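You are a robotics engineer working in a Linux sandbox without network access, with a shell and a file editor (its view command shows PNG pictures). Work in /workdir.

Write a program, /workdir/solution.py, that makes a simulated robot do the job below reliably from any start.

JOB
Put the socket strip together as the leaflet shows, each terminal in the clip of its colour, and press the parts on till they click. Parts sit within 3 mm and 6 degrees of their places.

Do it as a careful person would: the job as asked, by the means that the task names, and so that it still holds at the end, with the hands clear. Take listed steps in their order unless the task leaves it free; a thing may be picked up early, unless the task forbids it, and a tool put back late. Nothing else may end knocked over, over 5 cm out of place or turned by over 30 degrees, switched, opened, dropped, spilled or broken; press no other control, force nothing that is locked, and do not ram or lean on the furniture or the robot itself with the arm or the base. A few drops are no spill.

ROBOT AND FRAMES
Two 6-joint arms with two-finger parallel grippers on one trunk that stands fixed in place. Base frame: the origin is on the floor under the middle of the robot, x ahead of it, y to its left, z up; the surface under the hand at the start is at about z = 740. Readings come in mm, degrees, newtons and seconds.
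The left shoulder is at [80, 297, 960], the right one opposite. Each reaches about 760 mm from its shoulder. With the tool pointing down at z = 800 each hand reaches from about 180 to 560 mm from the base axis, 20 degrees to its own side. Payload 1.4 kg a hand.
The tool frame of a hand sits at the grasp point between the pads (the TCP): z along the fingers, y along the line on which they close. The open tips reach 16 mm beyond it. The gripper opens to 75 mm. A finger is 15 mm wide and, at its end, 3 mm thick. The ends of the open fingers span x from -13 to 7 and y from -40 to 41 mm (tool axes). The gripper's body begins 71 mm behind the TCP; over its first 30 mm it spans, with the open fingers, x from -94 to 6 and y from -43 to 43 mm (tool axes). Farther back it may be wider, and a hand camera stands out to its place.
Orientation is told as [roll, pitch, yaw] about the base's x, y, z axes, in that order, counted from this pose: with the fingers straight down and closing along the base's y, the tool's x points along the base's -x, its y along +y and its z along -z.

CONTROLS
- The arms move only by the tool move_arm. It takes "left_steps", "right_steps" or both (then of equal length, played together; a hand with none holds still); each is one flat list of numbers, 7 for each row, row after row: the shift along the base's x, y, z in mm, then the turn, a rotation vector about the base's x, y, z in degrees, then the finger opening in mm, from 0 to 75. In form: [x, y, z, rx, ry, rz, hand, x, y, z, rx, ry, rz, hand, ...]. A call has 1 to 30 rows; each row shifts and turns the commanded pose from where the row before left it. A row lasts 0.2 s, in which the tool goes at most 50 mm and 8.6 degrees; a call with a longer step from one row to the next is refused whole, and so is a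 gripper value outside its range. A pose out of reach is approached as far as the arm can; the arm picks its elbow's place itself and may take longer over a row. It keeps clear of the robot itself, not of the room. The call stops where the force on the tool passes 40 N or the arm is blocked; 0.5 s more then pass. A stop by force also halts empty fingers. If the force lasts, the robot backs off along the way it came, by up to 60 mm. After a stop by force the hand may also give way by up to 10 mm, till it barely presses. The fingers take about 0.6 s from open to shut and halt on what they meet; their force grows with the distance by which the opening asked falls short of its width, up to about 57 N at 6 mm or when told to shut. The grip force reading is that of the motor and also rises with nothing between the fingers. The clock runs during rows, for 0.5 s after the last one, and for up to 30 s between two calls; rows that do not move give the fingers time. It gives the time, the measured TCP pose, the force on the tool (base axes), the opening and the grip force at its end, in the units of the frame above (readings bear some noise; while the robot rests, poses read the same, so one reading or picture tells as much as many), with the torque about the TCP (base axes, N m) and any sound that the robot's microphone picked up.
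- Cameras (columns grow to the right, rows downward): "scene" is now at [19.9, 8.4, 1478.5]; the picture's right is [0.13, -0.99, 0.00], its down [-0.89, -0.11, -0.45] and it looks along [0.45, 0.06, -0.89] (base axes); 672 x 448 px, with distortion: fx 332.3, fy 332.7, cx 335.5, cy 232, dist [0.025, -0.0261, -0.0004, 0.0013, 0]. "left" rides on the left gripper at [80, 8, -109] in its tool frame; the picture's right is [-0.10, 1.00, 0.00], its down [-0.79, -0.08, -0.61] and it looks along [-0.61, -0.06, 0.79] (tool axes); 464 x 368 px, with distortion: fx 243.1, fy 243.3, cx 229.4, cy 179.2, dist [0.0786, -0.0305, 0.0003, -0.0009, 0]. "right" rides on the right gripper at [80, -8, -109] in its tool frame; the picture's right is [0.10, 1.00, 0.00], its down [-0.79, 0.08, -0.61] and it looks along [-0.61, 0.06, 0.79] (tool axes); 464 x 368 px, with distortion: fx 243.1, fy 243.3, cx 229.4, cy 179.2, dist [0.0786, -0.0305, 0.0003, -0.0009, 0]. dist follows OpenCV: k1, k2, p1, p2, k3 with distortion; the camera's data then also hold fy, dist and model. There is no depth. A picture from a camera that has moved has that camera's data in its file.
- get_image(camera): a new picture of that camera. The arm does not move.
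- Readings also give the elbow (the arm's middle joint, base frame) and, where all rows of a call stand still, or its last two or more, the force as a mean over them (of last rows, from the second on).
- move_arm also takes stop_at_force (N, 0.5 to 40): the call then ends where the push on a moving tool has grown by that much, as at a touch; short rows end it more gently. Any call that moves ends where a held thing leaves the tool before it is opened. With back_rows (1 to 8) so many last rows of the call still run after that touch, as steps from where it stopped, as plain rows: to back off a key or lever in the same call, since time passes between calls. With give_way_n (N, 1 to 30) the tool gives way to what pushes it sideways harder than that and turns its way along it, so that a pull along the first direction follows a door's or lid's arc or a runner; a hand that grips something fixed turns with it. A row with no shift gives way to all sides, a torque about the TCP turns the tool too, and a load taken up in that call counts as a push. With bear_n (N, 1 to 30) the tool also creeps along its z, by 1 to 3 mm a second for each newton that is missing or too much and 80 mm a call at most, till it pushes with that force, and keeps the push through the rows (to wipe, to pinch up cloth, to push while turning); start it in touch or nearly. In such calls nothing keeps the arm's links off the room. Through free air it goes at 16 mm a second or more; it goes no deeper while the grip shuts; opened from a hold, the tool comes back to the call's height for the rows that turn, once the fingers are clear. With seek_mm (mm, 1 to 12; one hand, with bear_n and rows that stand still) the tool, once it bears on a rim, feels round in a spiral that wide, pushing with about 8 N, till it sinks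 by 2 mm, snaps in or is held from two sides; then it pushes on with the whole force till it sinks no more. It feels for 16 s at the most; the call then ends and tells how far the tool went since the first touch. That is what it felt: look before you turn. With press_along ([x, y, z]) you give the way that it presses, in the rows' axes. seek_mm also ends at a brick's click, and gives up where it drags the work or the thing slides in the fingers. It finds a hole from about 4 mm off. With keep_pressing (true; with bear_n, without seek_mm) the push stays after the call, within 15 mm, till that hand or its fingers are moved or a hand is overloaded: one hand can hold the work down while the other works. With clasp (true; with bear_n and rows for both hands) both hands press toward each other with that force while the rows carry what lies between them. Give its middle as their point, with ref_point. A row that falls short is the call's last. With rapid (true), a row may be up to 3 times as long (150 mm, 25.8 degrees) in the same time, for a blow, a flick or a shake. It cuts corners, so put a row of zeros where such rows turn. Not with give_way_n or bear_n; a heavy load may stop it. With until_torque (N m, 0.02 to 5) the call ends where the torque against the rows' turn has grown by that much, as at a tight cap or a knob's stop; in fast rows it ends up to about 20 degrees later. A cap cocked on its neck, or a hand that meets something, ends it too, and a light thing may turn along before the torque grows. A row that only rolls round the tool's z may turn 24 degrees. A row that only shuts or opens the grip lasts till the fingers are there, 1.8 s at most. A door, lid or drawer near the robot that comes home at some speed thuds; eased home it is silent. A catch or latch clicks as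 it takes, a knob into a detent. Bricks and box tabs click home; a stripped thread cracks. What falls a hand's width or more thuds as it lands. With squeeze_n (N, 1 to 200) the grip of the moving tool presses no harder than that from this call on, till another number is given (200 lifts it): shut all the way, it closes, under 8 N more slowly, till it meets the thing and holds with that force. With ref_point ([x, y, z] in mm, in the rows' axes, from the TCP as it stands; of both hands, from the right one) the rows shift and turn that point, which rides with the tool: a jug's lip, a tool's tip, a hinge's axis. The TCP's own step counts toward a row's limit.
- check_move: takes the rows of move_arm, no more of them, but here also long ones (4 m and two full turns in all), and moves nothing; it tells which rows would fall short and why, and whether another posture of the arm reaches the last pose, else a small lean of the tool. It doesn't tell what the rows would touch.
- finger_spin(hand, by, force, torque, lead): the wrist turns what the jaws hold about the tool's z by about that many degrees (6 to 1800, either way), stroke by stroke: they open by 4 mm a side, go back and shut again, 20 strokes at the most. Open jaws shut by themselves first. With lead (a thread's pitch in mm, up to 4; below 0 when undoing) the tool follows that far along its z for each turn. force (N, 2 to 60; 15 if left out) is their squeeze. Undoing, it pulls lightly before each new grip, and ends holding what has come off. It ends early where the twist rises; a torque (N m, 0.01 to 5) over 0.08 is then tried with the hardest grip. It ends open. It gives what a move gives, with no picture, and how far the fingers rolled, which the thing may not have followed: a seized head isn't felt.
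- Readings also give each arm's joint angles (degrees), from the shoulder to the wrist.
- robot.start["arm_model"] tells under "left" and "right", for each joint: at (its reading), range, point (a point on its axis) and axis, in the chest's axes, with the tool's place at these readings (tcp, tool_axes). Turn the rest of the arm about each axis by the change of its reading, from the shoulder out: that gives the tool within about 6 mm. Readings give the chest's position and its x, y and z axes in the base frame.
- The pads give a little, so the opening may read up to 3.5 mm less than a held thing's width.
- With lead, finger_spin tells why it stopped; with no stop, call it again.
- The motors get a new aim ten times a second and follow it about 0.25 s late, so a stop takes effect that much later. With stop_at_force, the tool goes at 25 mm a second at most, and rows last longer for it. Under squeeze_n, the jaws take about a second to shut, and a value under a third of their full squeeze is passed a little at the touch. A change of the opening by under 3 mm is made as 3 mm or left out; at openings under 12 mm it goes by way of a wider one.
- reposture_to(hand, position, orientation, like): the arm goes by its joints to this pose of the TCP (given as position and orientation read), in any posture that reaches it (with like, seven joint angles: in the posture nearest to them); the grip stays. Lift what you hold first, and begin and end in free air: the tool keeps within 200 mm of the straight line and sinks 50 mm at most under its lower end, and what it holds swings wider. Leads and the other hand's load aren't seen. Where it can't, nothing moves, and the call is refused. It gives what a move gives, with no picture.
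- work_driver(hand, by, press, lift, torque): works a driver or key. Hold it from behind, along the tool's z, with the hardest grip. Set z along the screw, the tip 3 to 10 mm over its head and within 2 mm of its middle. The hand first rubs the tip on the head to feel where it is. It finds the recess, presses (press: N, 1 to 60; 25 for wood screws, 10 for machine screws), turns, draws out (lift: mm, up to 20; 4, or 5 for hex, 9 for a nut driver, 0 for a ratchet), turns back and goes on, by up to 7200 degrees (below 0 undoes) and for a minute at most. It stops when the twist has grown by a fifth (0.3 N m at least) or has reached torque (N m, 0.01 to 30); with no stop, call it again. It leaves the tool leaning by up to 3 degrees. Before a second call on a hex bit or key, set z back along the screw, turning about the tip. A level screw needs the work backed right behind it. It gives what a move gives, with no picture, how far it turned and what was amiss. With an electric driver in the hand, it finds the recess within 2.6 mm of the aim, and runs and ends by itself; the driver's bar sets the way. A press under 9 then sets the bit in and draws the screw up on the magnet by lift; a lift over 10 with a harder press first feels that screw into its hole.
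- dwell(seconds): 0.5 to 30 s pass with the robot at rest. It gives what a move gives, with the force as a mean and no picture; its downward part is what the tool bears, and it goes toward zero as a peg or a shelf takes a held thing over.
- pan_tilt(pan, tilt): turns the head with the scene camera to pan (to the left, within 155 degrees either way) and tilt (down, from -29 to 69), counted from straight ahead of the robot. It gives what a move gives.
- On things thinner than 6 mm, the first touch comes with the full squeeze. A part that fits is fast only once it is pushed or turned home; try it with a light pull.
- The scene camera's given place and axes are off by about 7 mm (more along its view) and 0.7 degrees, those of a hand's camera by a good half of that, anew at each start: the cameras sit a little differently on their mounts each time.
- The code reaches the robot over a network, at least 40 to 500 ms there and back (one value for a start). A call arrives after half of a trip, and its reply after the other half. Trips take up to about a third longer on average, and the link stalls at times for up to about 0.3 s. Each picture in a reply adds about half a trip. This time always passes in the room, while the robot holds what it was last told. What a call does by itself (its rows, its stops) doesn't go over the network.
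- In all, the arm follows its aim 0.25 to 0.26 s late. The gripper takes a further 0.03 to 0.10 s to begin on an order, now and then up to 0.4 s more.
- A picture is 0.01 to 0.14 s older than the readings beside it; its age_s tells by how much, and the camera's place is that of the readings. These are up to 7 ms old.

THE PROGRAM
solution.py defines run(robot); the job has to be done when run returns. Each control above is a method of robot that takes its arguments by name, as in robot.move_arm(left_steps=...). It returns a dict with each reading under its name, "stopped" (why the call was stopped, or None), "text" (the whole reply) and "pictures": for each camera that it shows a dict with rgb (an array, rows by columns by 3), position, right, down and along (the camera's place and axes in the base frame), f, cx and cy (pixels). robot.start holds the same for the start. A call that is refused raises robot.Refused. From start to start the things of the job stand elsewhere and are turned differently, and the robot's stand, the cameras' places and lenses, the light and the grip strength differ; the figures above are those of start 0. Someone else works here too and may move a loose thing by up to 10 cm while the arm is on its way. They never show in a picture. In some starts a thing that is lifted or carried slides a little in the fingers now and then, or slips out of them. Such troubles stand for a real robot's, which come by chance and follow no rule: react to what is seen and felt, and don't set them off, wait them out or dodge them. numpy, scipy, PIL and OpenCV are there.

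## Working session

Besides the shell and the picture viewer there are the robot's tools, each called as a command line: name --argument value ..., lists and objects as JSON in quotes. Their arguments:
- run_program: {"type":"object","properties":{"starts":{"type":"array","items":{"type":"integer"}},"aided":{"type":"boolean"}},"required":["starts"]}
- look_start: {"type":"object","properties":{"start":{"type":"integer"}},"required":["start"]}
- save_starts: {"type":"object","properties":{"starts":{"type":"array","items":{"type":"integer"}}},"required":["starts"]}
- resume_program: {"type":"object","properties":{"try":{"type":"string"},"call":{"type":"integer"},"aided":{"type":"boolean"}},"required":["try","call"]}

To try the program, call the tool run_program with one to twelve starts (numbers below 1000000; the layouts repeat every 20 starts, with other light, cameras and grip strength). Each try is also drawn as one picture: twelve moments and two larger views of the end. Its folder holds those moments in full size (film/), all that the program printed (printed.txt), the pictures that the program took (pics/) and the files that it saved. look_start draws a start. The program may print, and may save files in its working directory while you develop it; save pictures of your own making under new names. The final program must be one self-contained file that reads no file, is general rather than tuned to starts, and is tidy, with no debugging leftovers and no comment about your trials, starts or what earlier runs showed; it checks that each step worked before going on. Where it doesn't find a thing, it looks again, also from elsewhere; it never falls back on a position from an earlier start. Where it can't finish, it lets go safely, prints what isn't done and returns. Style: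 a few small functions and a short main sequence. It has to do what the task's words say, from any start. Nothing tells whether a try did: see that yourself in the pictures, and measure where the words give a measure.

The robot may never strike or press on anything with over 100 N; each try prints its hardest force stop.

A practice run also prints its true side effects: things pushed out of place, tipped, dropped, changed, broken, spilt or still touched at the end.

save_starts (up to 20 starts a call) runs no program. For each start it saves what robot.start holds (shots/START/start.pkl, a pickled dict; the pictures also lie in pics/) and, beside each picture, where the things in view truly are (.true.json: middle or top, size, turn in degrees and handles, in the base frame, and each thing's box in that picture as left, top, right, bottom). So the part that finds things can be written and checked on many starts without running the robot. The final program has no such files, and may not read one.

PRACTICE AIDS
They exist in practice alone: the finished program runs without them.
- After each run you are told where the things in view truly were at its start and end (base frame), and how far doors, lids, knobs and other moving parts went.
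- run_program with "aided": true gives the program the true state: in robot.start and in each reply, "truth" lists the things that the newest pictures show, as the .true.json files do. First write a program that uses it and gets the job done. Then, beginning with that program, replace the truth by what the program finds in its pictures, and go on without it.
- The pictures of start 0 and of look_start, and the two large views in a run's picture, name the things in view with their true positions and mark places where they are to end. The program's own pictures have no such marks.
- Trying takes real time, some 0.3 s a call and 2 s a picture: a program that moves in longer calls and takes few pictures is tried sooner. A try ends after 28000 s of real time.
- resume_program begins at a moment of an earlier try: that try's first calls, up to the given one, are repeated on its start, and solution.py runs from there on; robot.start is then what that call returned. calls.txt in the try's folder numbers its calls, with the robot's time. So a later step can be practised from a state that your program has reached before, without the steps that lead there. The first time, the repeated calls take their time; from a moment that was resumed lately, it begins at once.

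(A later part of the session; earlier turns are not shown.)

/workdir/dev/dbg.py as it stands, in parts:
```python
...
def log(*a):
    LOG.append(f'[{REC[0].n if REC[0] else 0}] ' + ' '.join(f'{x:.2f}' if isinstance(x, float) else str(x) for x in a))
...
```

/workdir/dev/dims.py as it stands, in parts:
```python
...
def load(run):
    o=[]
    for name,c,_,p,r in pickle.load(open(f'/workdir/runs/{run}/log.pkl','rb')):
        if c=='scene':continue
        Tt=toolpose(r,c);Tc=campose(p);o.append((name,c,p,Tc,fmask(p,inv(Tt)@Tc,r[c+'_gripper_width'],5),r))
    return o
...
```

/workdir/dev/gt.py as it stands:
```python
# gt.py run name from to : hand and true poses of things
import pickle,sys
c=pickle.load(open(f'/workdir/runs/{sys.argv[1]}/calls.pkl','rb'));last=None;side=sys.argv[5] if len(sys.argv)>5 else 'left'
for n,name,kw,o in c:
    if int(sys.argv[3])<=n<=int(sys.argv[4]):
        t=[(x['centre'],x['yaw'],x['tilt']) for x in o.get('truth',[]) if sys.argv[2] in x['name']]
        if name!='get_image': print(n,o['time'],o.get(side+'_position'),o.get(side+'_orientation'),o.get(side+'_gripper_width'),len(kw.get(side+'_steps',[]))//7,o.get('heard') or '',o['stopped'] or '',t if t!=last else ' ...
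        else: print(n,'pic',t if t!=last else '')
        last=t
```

run_program --starts '[1006,304,305,306,307,308,309,310,311,326,323,331]' --aided true

```text
start 1006: the program ran to its end; ended at 803 s after 479 calls; force stops 0; side effects: none; picture: runs/048_start1006/film.png
truly, at the start (base frame, mm): socket housing middle [475.0, -51.0, 759.0], turned -76.0 degrees; cable grommet middle [476.0, 291.0, 756.0], turned -94.0 degrees; cable grommet middle [470.0, 201.0, 756.0], turned -94.0 degrees; brown terminal middle [398.0, 181.0, 752.0], turned -94.0 degrees; green terminal middle [408.0, 321.0, 752.0], turned -94.0 degrees; blue terminal middle [403.0, 251.0, 752.0], turned -94.0 degrees; carrier frame middle [578.0, 239.0, 751.0], turned -94.0 degrees; socket module middle [462.0, -248.0, 759.0], turned -84.0 degrees; socket module middle [479.0, -407.0, 759.0], turned -84.0 degrees; switch module middle [471.0, -327.0, 757.0], turned -84.0 degrees; switch rocker middle [387.0, -296.0, 750.0], turned -84.0 degrees; switch rocker middle [396.0, -376.0, 750.0], turned -84.0 degrees; cover frame middle [565.0, -317.0, 750.0], turned -84.0 degrees; green module tray middle [490.0, -325.0, 746.0], turned -84.0 degrees; green terminal tray middle [503.0, 244.0, 746.0], turned -94.0 degrees
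truly, at the end (base frame, mm): socket housing middle [407.0, -27.0, 759.0], turned -90.0 degrees; cable grommet middle [406.0, -120.0, 766.0], turned -90.0 degrees; brown terminal middle [407.0, 23.0, 753.0], turned -90.0 degrees; green terminal middle [407.0, -27.0, 753.0], turned -90.0 degrees; blue terminal middle [406.0, -77.0, 753.0], turned -92.0 degrees; carrier frame middle [407.0, -27.0, 779.0], turned -90.0 degrees; socket module middle [407.0, 27.0, 785.0], turned -89.0 degrees; socket module middle [406.0, -81.0, 785.0], turned 90.0 degrees; switch module middle [407.0, -27.0, 784.0], turned -90.0 degrees; switch rocker middle [407.0, -15.0, 797.0], turned -92.0 degrees; switch rocker middle [407.0, -39.0, 797.0], turned -91.0 degrees; cover frame middle [407.0, -27.0, 792.0], turned -90.0 degrees; green module tray middle [490.0, -325.0, 746.0], turned -84.0 degrees; green terminal tray middle [503.0, 244.0, 746.0], turned -94.0 degrees
the socket strip is together

start 304: the program ran to its end; ended at 789 s after 445 calls; force stops 0; side effects: none; picture: runs/048_start304/film.png
truly, at the start (base frame, mm): socket housing middle [459.0, 174.0, 759.0], turned -64.0 degrees; cable grommet middle [441.0, 511.0, 756.0], turned -84.0 degrees; cable grommet middle [449.0, 422.0, 756.0], turned -84.0 degrees; brown terminal middle [382.0, 390.0, 752.0], turned -84.0 degrees; green terminal middle [368.0, 529.0, 752.0], turned -84.0 degrees; blue terminal middle [375.0, 460.0, 752.0], turned -84.0 degrees; carrier frame middle [549.0, 477.0, 751.0], turned -84.0 degrees; socket module middle [456.0, -52.0, 759.0], turned -90.0 degrees; socket module middle [455.0, -212.0, 759.0], turned -90.0 degrees; switch module middle [455.0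, -132.0, 757.0], turned -90.0 degrees; switch rocker middle [375.0, -92.0, 750.0], turned -90.0 degrees; switch rocker middle [375.0, -172.0, 750.0], turned -90.0 degrees; cover frame middle [550.0, -133.0, 750.0], turned -90.0 degrees; green terminal tray middle [475.0, 469.0, 746.0], turned -84.0 degrees; green module tray middle [475.0, -132.0, 746.0], turned -90.0 degrees; spray rose middle [640.0, -455.0, 754.0], turned -90.0 degrees
truly, at the end (base frame, mm): socket housing middle [394.0, 99.0, 759.0], turned -88.0 degrees; cable grommet middle [397.0, 5.0, 766.0], turned -88.0 degrees; carrier frame middle [394.0, 99.0, 779.0], turned 92.0 degrees; socket module middle [396.0, 45.0, 785.0], turned -88.0 degrees; socket module middle [392.0, 153.0, 785.0], turned -88.0 degrees; switch module middle [394.0, 99.0, 784.0], turned -88.0 degrees; switch rocker middle [393.0, 111.0, 797.0], turned -88.0 degrees; switch rocker middle [394.0, 87.0, 797.0], turned -89.0 degrees; cover frame middle [394.0, 99.0, 792.0], turned -88.0 degrees; green terminal tray middle [475.0, 469.0, 746.0], turned -84.0 degrees; spray rose middle [640.0, -455.0, 754.0], turned -90.0 degrees; swirl ring middle [640.0, -530.0, 754.0], turned -90.0 degrees; green module tray middle [475.0, -132.0, 746.0], turned -90.0 degrees
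the socket strip is together

start 305: the program ran to its end; ended at 727 s after 439 calls; force stops 0; side effects: none; picture: runs/048_start305/film.png
truly, at the start (base frame, mm): socket housing middle [431.0, -7.0, 759.0], turned -76.0 degrees; cable grommet middle [417.0, 375.0, 756.0], turned -89.0 degrees; cable grommet middle [419.0, 285.0, 756.0], turned -89.0 degrees; brown terminal middle [350.0, 259.0, 752.0], turned -89.0 degrees; green terminal middle [346.0, 399.0, 752.0], turned -89.0 degrees; blue terminal middle [348.0, 329.0, 752.0], turned -89.0 degrees; carrier frame middle [523.0, 333.0, 751.0], turned -89.0 degrees; socket module middle [394.0, -215.0, 759.0], turned -76.0 degrees; socket module middle [433.0, -370.0, 759.0], turned -76.0 degrees; switch module middle [413.0, -293.0, 757.0], turned -76.0 degrees; switch rocker middle [326.0, -274.0, 750.0], turned -76.0 degrees; switch rocker middle [345.0, -351.0, 750.0], turned -76.0 degrees; cover frame middle [505.0, -270.0, 750.0], turned -76.0 degrees; green terminal tray middle [448.0, 331.0, 746.0], turned -89.0 degrees; green module tray middle [433.0, -288.0, 746.0], turned -76.0 degrees; socket leaflet middle [724.0, 83.0, 873.0], turned -90.0 degrees
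truly, at the end (base frame, mm): socket housing middle [366.0, -3.0, 759.0], turned -89.0 degrees; cable grommet middle [368.0, -96.0, 766.0], turned -90.0 degrees; brown terminal middle [365.0, 47.0, 753.0], turned -89.0 degrees; green terminal middle [366.0, -3.0, 753.0], turned -90.0 degrees; blue terminal middle [367.0, -53.0, 753.0], turned -89.0 degrees; carrier frame middle [366.0, -3.0, 779.0], turned -89.0 degrees; socket module middle [365.0, 51.0, 785.0], turned -89.0 degrees; socket module middle [367.0, -57.0, 785.0], turned 90.0 degrees; switch module middle [366.0, -3.0, 784.0], turned -89.0 degrees; switch rocker middle [366.0, 9.0, 797.0], turned -89.0 degrees; switch rocker middle [366.0, -15.0, 797.0], turned 90.0 degrees; cover frame middle [366.0, -3.0, 792.0], turned -89.0 degrees; green module tray middle [433.0, -288.0, 746.0], turned -76.0 degrees; green terminal tray middle [448.0, 331.0, 746.0], turned -89.0 degrees; spray rose middle [590.0, -605.0, 754.0], turned -90.0 degrees; swirl ring middle [590.0, -680.0, 754.0], turned -90.0 degrees
the socket strip is together

start 306: the program ran to its end; ended at 727 s after 436 calls; force stops 0; side effects: none; picture: runs/048_start306/film.png
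truly, at the start (base frame, mm): socket housing middle [475.0, -51.0, 759.0], turned -76.0 degrees; cable grommet middle [476.0, 291.0, 756.0], turned -94.0 degrees; cable grommet middle [470.0, 202.0, 756.0], turned -94.0 degrees; brown terminal middle [398.0, 182.0, 752.0], turned -94.0 degrees; green terminal middle [408.0, 321.0, 752.0], turned -94.0 degrees; blue terminal middle [403.0, 251.0, 752.0], turned -94.0 degrees; carrier frame middle [578.0, 239.0, 751.0], turned -94.0 degrees; socket module middle [462.0, -247.0, 759.0], turned -84.0 degrees; socket module middle [480.0, -406.0, 759.0], turned -84.0 degrees; switch module middle [471.0, -327.0, 757.0], turned -84.0 degrees; switch rocker middle [387.0, -296.0, 750.0], turned -84.0 degrees; switch rocker middle [396.0, -376.0, 750.0], turned -84.0 degrees; cover frame middle [565.0, -316.0, 750.0], turned -84.0 degrees; green module tray middle [491.0, -325.0, 746.0], turned -84.0 degrees; green terminal tray middle [503.0, 244.0, 746.0], turned -94.0 degrees
truly, at the end (base frame, mm): socket housing middle [409.0, -25.0, 759.0], turned -90.0 degrees; cable grommet middle [409.0, -119.0, 766.0], turned -90.0 degrees; brown terminal middle [410.0, 25.0, 753.0], turned -90.0 degrees; green terminal middle [409.0, -25.0, 753.0], turned 89.0 degrees; blue terminal middle [409.0, -75.0, 753.0], turned -92.0 degrees; carrier frame middle [409.0, -25.0, 779.0], turned -90.0 degrees; socket module middle [409.0, -79.0, 785.0], turned -90.0 degrees; socket module middle [410.0, 29.0, 785.0], turned -90.0 degrees; switch module middle [409.0, -25.0, 784.0], turned 90.0 degrees; switch rocker middle [409.0, -37.0, 797.0], turned -91.0 degrees; switch rocker middle [409.0, -13.0, 797.0], turned -91.0 degrees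; cover frame middle [409.0, -25.0, 792.0], turned -91.0 degrees; green module tray middle [491.0, -325.0, 746.0], turned -84.0 degrees; green terminal tray middle [503.0, 244.0, 746.0], turned -94.0 degrees
the socket strip is together

start 307: the program ran to its end; ended at 702 s after 343 calls; force stops 0; side effects: none; picture: runs/048_start307/film.png
truly, at the start (base frame, mm): socket housing middle [437.0, 85.0, 759.0], turned -95.0 degrees; cable grommet middle [371.0, 409.0, 756.0], turned -85.0 degrees; cable grommet middle [379.0, 320.0, 756.0], turned -85.0 degrees; brown terminal middle [311.0, 289.0, 752.0], turned -85.0 degrees; green terminal middle [299.0, 428.0, 752.0], turned -85.0 degrees; blue terminal middle [305.0, 359.0, 752.0], turned -85.0 degrees; carrier frame middle [513.0, 360.0, 751.0], turned -83.0 degrees; socket module middle [369.0, -134.0, 759.0], turned -83.0 degrees; socket module middle [390.0, -293.0, 759.0], turned -83.0 degrees; switch module middle [380.0, -213.0, 757.0], turned -83.0 degrees; switch rocker middle [295.0, -184.0, 750.0], turned -83.0 degrees; switch rocker middle [305.0, -263.0, 750.0], turned -83.0 degrees; cover frame middle [474.0, -201.0, 750.0], turned -83.0 degrees; green module tray middle [399.0, -211.0, 746.0], turned -83.0 degrees; green terminal tray middle [405.0, 367.0, 746.0], turned -85.0 degrees; socket leaflet middle [680.0, 60.0, 873.0], turned -90.0 degrees
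truly, at the end (base frame, mm): socket housing middle [346.0, 21.0, 759.0], turned -89.0 degrees; green terminal middle [346.0, 21.0, 753.0], turned 90.0 degrees; blue terminal middle [347.0, -29.0, 753.0], turned -90.0 degrees; carrier frame middle [346.0, 21.0, 779.0], turned -89.0 degrees; socket module middle [346.0, 75.0, 785.0], turned -89.0 degrees; socket module middle [378.0, -225.0, 786.0], turned -82.0 degrees; switch module middle [380.0, -213.0, 757.0], turned -83.0 degrees; switch rocker middle [295.0, -184.0, 750.0], turned -83.0 degrees; switch rocker middle [305.0, -263.0, 750.0], turned -83.0 degrees; cover frame middle [474.0, -201.0, 750.0], turned -83.0 degrees; green terminal tray middle [405.0, 367.0, 746.0], turned -85.0 degrees; green module tray middle [399.0, -211.0, 746.0], turned -83.0 degrees; spray rose middle [540.0, -555.0, 754.0], turned -90.0 degrees; swirl ring middle [540.0, -630.0, 754.0], turned -90.0 degrees; new cartridge middle [535.0, -710.0, 764.0], turned -90.0 degrees
socket: it slipped out of the fingers
socket: the socket is not where it was
socket: the socket is not where it was
socket: the socket is not where it was
socket: the socket is not where it was
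socket: the socket is not where it was
socket: the socket is not where it was
socket: the socket is not where it was
socket: the socket is not where it was
socket: the socket is not where it was
socket: the socket is not where it was
not done: socket, switch, rocker, rocker, cover

start 308: the program ran to its end; ended at 816 s after 477 calls; force stops 0; side effects: none; picture: runs/048_start308/film.png
truly, at the start (base frame, mm): socket housing middle [462.0, 78.0, 759.0], turned -112.0 degrees; cable grommet middle [449.0, 433.0, 756.0], turned -91.0 degrees; cable grommet middle [447.0, 343.0, 756.0], turned -91.0 degrees; brown terminal middle [377.0, 319.0, 752.0], turned -91.0 degrees; green terminal middle [379.0, 459.0, 752.0], turned -91.0 degrees; blue terminal middle [378.0, 389.0, 752.0], turned -91.0 degrees; carrier frame middle [553.0, 386.0, 751.0], turned -91.0 degrees; socket module middle [453.0, -119.0, 759.0], turned -88.0 degrees; socket module middle [458.0, -279.0, 759.0], turned -88.0 degrees; switch module middle [455.0, -199.0, 757.0], turned -88.0 degrees; switch rocker middle [374.0, -161.0, 750.0], turned -88.0 degrees; switch rocker middle [376.0, -241.0, 750.0], turned -88.0 degrees; cover frame middle [550.0, -196.0, 750.0], turned -88.0 degrees; green module tray middle [475.0, -198.0, 746.0], turned -88.0 degrees; green terminal tray middle [478.0, 387.0, 746.0], turned -91.0 degrees
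truly, at the end (base frame, mm): socket housing middle [386.0, 37.0, 759.0], turned -89.0 degrees; cable grommet middle [388.0, -57.0, 766.0], turned -89.0 degrees; brown terminal middle [384.0, 87.0, 753.0], turned -88.0 degrees; green terminal middle [386.0, 37.0, 753.0], turned 90.0 degrees; blue terminal middle [387.0, -13.0, 753.0], turned -90.0 degrees; carrier frame middle [386.0, 37.0, 779.0], turned 91.0 degrees; socket module middle [387.0, -17.0, 785.0], turned -89.0 degrees; socket module middle [384.0, 91.0, 785.0], turned -88.0 degrees; switch module middle [386.0, 37.0, 784.0], turned -89.0 degrees; switch rocker middle [386.0, 25.0, 797.0], turned -90.0 degrees; switch rocker middle [385.0, 49.0, 797.0], turned -89.0 degrees; cover frame middle [386.0, 37.0, 792.0], turned -88.0 degrees; green terminal tray middle [478.0, 387.0, 746.0], turned -91.0 degrees; green module tray middle [475.0, -198.0, 746.0], turned -88.0 degrees
grommet: the grommet is not where it was
the socket strip is together

start 309: the program ran to its end; ended at 957 s after 488 calls; force stops 0; side effects: none; picture: runs/048_start309/film.png
truly, at the start (base frame, mm): socket housing middle [441.0, 126.0, 759.0], turned -91.0 degrees; cable grommet middle [324.0, 429.0, 756.0], turned -88.0 degrees; cable grommet middle [327.0, 339.0, 756.0], turned -88.0 degrees; brown terminal middle [259.0, 311.0, 752.0], turned -88.0 degrees; green terminal middle [253.0, 451.0, 752.0], turned -88.0 degrees; blue terminal middle [256.0, 381.0, 752.0], turned -88.0 degrees; carrier frame middle [452.0, 373.0, 751.0], turned -76.0 degrees; socket module middle [365.0, -67.0, 759.0], turned -92.0 degrees; socket module middle [358.0, -227.0, 759.0], turned -92.0 degrees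; switch module middle [361.0, -147.0, 757.0], turned -92.0 degrees; switch rocker middle [283.0, -104.0, 750.0], turned -92.0 degrees; switch rocker middle [280.0, -184.0, 750.0], turned -92.0 degrees; cover frame middle [456.0, -151.0, 750.0], turned -92.0 degrees; green terminal tray middle [356.0, 385.0, 746.0], turned -88.0 degrees; green module tray middle [381.0, -148.0, 746.0], turned -92.0 degrees; socket leaflet middle [674.0, 104.0, 873.0], turned -83.0 degrees
truly, at the end (base frame, mm): socket housing middle [374.0, 77.0, 759.0], turned -93.0 degrees; carrier frame middle [374.0, 77.0, 779.0], turned -93.0 degrees; socket module middle [376.0, 131.0, 785.0], turned -92.0 degrees; socket module middle [372.0, 23.0, 785.0], turned -93.0 degrees; switch module middle [374.0, 77.0, 784.0], turned -93.0 degrees; switch rocker middle [375.0, 89.0, 797.0], turned -93.0 degrees; switch rocker middle [373.0, 65.0, 797.0], turned -93.0 degrees; cover frame middle [374.0, 77.0, 792.0], turned -93.0 degrees; green terminal tray middle [356.0, 385.0, 746.0], turned -88.0 degrees; spray rose middle [540.0, -505.0, 754.0], turned -90.0 degrees; swirl ring middle [540.0, -580.0, 754.0], turned -90.0 degrees; new cartridge middle [535.0, -660.0, 764.0], turned -90.0 degrees; green module tray middle [382.0, -150.0, 746.0], turned -93.0 degrees; white parts tray middle [600.0, -580.0, 746.0], turned -90.0 degrees
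grommet: the grommet is not where it was
carrier: it slipped out of the fingers
the socket strip is together

start 310: the program ran to its end; ended at 737 s after 431 calls; force stops 0; side effects: none; picture: runs/048_start310/film.png
truly, at the start (base frame, mm): socket housing middle [432.0, 169.0, 759.0], turned -79.0 degrees; cable grommet middle [380.0, 483.0, 756.0], turned -88.0 degrees; cable grommet middle [382.0, 393.0, 756.0], turned -88.0 degrees; brown terminal middle [313.0, 366.0, 752.0], turned -88.0 degrees; green terminal middle [309.0, 506.0, 752.0], turned -88.0 degrees; blue terminal middle [311.0, 436.0, 752.0], turned -88.0 degrees; carrier frame middle [486.0, 440.0, 751.0], turned -88.0 degrees; socket module middle [385.0, -64.0, 759.0], turned -93.0 degrees; socket module middle [376.0, -224.0, 759.0], turned -93.0 degrees; switch module middle [380.0, -144.0, 757.0], turned -93.0 degrees; switch rocker middle [303.0, -99.0, 750.0], turned -93.0 degrees; switch rocker middle [298.0, -179.0, 750.0], turned -93.0 degrees; cover frame middle [475.0, -149.0, 750.0], turned -93.0 degrees; green terminal tray middle [411.0, 438.0, 746.0], turned -88.0 degrees; green module tray middle [400.0, -145.0, 746.0], turned -93.0 degrees; socket leaflet middle [680.0, 160.0, 873.0], turned -90.0 degrees
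truly, at the end (base frame, mm): socket housing middle [367.0, 86.0, 759.0], turned -92.0 degrees; cable grommet middle [364.0, -8.0, 766.0], turned -92.0 degrees; carrier frame middle [367.0, 86.0, 779.0], turned -92.0 degrees; socket module middle [369.0, 140.0, 785.0], turned -92.0 degrees; socket module middle [365.0, 32.0, 785.0], turned -93.0 degrees; switch module middle [367.0, 86.0, 784.0], turned -92.0 degrees; switch rocker middle [367.0, 98.0, 797.0], turned -93.0 degrees; switch rocker middle [367.0, 74.0, 797.0], turned -93.0 degrees; cover frame middle [367.0, 86.0, 792.0], turned -92.0 degrees; green terminal tray middle [411.0, 438.0, 746.0], turned -88.0 degrees; spray rose middle [540.0, -455.0, 754.0], turned -90.0 degrees; swirl ring middle [540.0, -530.0, 754.0], turned -90.0 degrees; new cartridge middle [535.0, -610.0, 764.0], turned -90.0 degrees; green module tray middle [400.0, -145.0, 746.0], turned -93.0 degrees; white parts tray middle [600.0, -530.0, 746.0], turned -90.0 degrees
the socket strip is together

start 311: the program ran to its end; ended at 1157 s after 604 calls; force stops 0; side effects: none; picture: runs/048_start311/film.png
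truly, at the start (base frame, mm): socket housing middle [528.0, 155.0, 759.0], turned -99.0 degrees; cable grommet middle [498.0, 475.0, 756.0], turned -76.0 degrees; cable grommet middle [519.0, 387.0, 756.0], turned -76.0 degrees; brown terminal middle [458.0, 346.0, 752.0], turned -76.0 degrees; green terminal middle [424.0, 482.0, 752.0], turned -76.0 degrees; blue terminal middle [441.0, 414.0, 752.0], turned -76.0 degrees; carrier frame middle [611.0, 456.0, 751.0], turned -76.0 degrees; socket module middle [540.0, -28.0, 759.0], turned -89.0 degrees; socket module middle [543.0, -187.0, 759.0], turned -89.0 degrees; switch module middle [542.0, -107.0, 757.0], turned -89.0 degrees; switch rocker middle [461.0, -69.0, 750.0], turned -89.0 degrees; switch rocker middle [463.0, -149.0, 750.0], turned -89.0 degrees; cover frame middle [616.0, -97.0, 750.0], turned -88.0 degrees; green terminal tray middle [538.0, 438.0, 746.0], turned -76.0 degrees; spray rose middle [690.0, -455.0, 754.0], turned -90.0 degrees
truly, at the end (base frame, mm): socket housing middle [481.0, 120.0, 759.0], turned -101.0 degrees; cable grommet middle [463.0, 28.0, 766.0], turned -101.0 degrees; carrier frame middle [481.0, 120.0, 779.0], turned -101.0 degrees; socket module middle [491.0, 173.0, 785.0], turned -102.0 degrees; socket module middle [470.0, 67.0, 785.0], turned -101.0 degrees; switch rocker middle [483.0, 132.0, 797.0], turned -101.0 degrees; switch rocker middle [478.0, 108.0, 797.0], turned -101.0 degrees; cover frame middle [481.0, 120.0, 792.0], turned -101.0 degrees; green terminal tray middle [538.0, 438.0, 746.0], turned -76.0 degrees
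housing: the housing is not where it was
socket: it slipped out of the fingers
the socket strip is together

start 326: the program ran to its end; ended at 995 s after 510 calls; force stops 0; side effects: none; picture: runs/048_start326/film.png
truly, at the start (base frame, mm): socket housing middle [475.0, -51.0, 759.0], turned -76.0 degrees; cable grommet middle [476.0, 291.0, 756.0], turned -94.0 degrees; cable grommet middle [470.0, 201.0, 756.0], turned -94.0 degrees; brown terminal middle [398.0, 181.0, 752.0], turned -94.0 degrees; green terminal middle [408.0, 321.0, 752.0], turned -94.0 degrees; blue terminal middle [403.0, 251.0, 752.0], turned -94.0 degrees; carrier frame middle [578.0, 239.0, 751.0], turned -94.0 degrees; socket module middle [462.0, -248.0, 759.0], turned -84.0 degrees; socket module middle [479.0, -407.0, 759.0], turned -84.0 degrees; switch module middle [471.0, -327.0, 757.0], turned -84.0 degrees; switch rocker middle [387.0, -296.0, 750.0], turned -84.0 degrees; switch rocker middle [396.0, -376.0, 750.0], turned -84.0 degrees; cover frame middle [565.0, -317.0, 750.0], turned -84.0 degrees; green terminal tray middle [503.0, 244.0, 746.0], turned -94.0 degrees; green module tray middle [490.0, -325.0, 746.0], turned -84.0 degrees
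truly, at the end (base frame, mm): socket housing middle [390.0, 34.0, 759.0], turned -93.0 degrees; cable grommet middle [387.0, -60.0, 766.0], turned -93.0 degrees; brown terminal middle [393.0, 84.0, 753.0], turned -92.0 degrees; green terminal middle [390.0, 34.0, 753.0], turned -93.0 degrees; blue terminal middle [388.0, -16.0, 753.0], turned -94.0 degrees; carrier frame middle [390.0, 34.0, 779.0], turned -93.0 degrees; socket module middle [393.0, 88.0, 785.0], turned -93.0 degrees; socket module middle [388.0, -20.0, 785.0], turned -93.0 degrees; switch module middle [390.0, 34.0, 784.0], turned -93.0 degrees; switch rocker middle [391.0, 46.0, 797.0], turned -94.0 degrees; switch rocker middle [390.0, 22.0, 797.0], turned -94.0 degrees; cover frame middle [390.0, 34.0, 792.0], turned -93.0 degrees; green module tray middle [491.0, -325.0, 746.0], turned -84.0 degrees; green terminal tray middle [504.0, 252.0, 746.0], turned -95.0 degrees
green terminal: the green terminal is not where it was
the socket strip is together

start 323: the program ran to its end; ended at 777 s after 454 calls; force stops 0; side effects: none; picture: runs/048_start323/film.png
truly, at the start (base frame, mm): socket housing middle [503.0, 50.0, 759.0], turned -59.0 degrees; cable grommet middle [478.0, 371.0, 756.0], turned -88.0 degrees; cable grommet middle [482.0, 281.0, 756.0], turned -88.0 degrees; brown terminal middle [413.0, 253.0, 752.0], turned -88.0 degrees; green terminal middle [407.0, 393.0, 752.0], turned -88.0 degrees; blue terminal middle [410.0, 323.0, 752.0], turned -88.0 degrees; carrier frame middle [585.0, 331.0, 751.0], turned -88.0 degrees; socket module middle [478.0, -164.0, 759.0], turned -99.0 degrees; socket module middle [453.0, -322.0, 759.0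], turned -99.0 degrees; switch module middle [465.0, -243.0, 757.0], turned -99.0 degrees; switch rocker middle [393.0, -191.0, 750.0], turned -99.0 degrees; switch rocker middle [380.0, -270.0, 750.0], turned -99.0 degrees; cover frame middle [559.0, -258.0, 750.0], turned -99.0 degrees; green terminal tray middle [510.0, 327.0, 746.0], turned -88.0 degrees; green module tray middle [485.0, -247.0, 746.0], turned -99.0 degrees
truly, at the end (base frame, mm): socket housing middle [400.0, 13.0, 759.0], turned -90.0 degrees; cable grommet middle [400.0, -80.0, 766.0], turned -90.0 degrees; brown terminal middle [400.0, 63.0, 753.0], turned -89.0 degrees; green terminal middle [400.0, 13.0, 753.0], turned -90.0 degrees; blue terminal middle [400.0, -37.0, 753.0], turned -92.0 degrees; carrier frame middle [400.0, 13.0, 779.0], turned -90.0 degrees; socket module middle [400.0, -41.0, 785.0], turned -90.0 degrees; socket module middle [400.0, 67.0, 785.0], turned -90.0 degrees; switch module middle [400.0, 13.0, 784.0], turned -90.0 degrees; switch rocker middle [400.0, 1.0, 797.0], turned -91.0 degrees; switch rocker middle [400.0, 25.0, 797.0], turned -91.0 degrees; cover frame middle [400.0, 13.0, 792.0], turned -90.0 degrees; green terminal tray middle [510.0, 327.0, 746.0], turned -88.0 degrees; green module tray middle [485.0, -247.0, 746.0], turned -99.0 degrees
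carrier: it slipped out of the fingers
the socket strip is together

start 331: the program ran to its end; ended at 1227 s after 581 calls; force stops 0; side effects: none; picture: runs/048_start331/film.png
truly, at the start (base frame, mm): socket housing middle [528.0, 155.0, 759.0], turned -99.0 degrees; cable grommet middle [498.0, 475.0, 756.0], turned -76.0 degrees; brown terminal middle [458.0, 346.0, 752.0], turned -76.0 degrees; green terminal middle [424.0, 482.0, 752.0], turned -76.0 degrees; blue terminal middle [441.0, 414.0, 752.0], turned -76.0 degrees; carrier frame middle [611.0, 456.0, 751.0], turned -76.0 degrees; socket module middle [540.0, -28.0, 759.0], turned -89.0 degrees; socket module middle [543.0, -187.0, 759.0], turned -89.0 degrees; switch module middle [542.0, -107.0, 757.0], turned -89.0 degrees; switch rocker middle [461.0, -69.0, 750.0], turned -89.0 degrees; switch rocker middle [463.0, -149.0, 750.0], turned -89.0 degrees; cover frame middle [616.0, -97.0, 750.0], turned -88.0 degrees; green terminal tray middle [538.0, 438.0, 746.0], turned -76.0 degrees; spray rose middle [690.0, -455.0, 754.0], turned -90.0 degrees
truly, at the end (base frame, mm): socket housing middle [450.0, 124.0, 759.0], turned -87.0 degrees; cable grommet middle [456.0, 30.0, 766.0], turned -87.0 degrees; carrier frame middle [450.0, 124.0, 779.0], turned -87.0 degrees; socket module middle [447.0, 178.0, 785.0], turned -87.0 degrees; socket module middle [453.0, 70.0, 785.0], turned -87.0 degrees; switch rocker middle [449.0, 136.0, 797.0], turned -86.0 degrees; switch rocker middle [451.0, 112.0, 797.0], turned -87.0 degrees; cover frame middle [450.0, 124.0, 792.0], turned -87.0 degrees; green terminal tray middle [538.0, 438.0, 746.0], turned -76.0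 degrees
blue terminal: the blue terminal is not where it was
switch: no arm can bring it to its place
switch: no arm can bring it to its place
switch: no arm can bring it to its place
switch: no arm can bring it to its place
the socket strip is together
```

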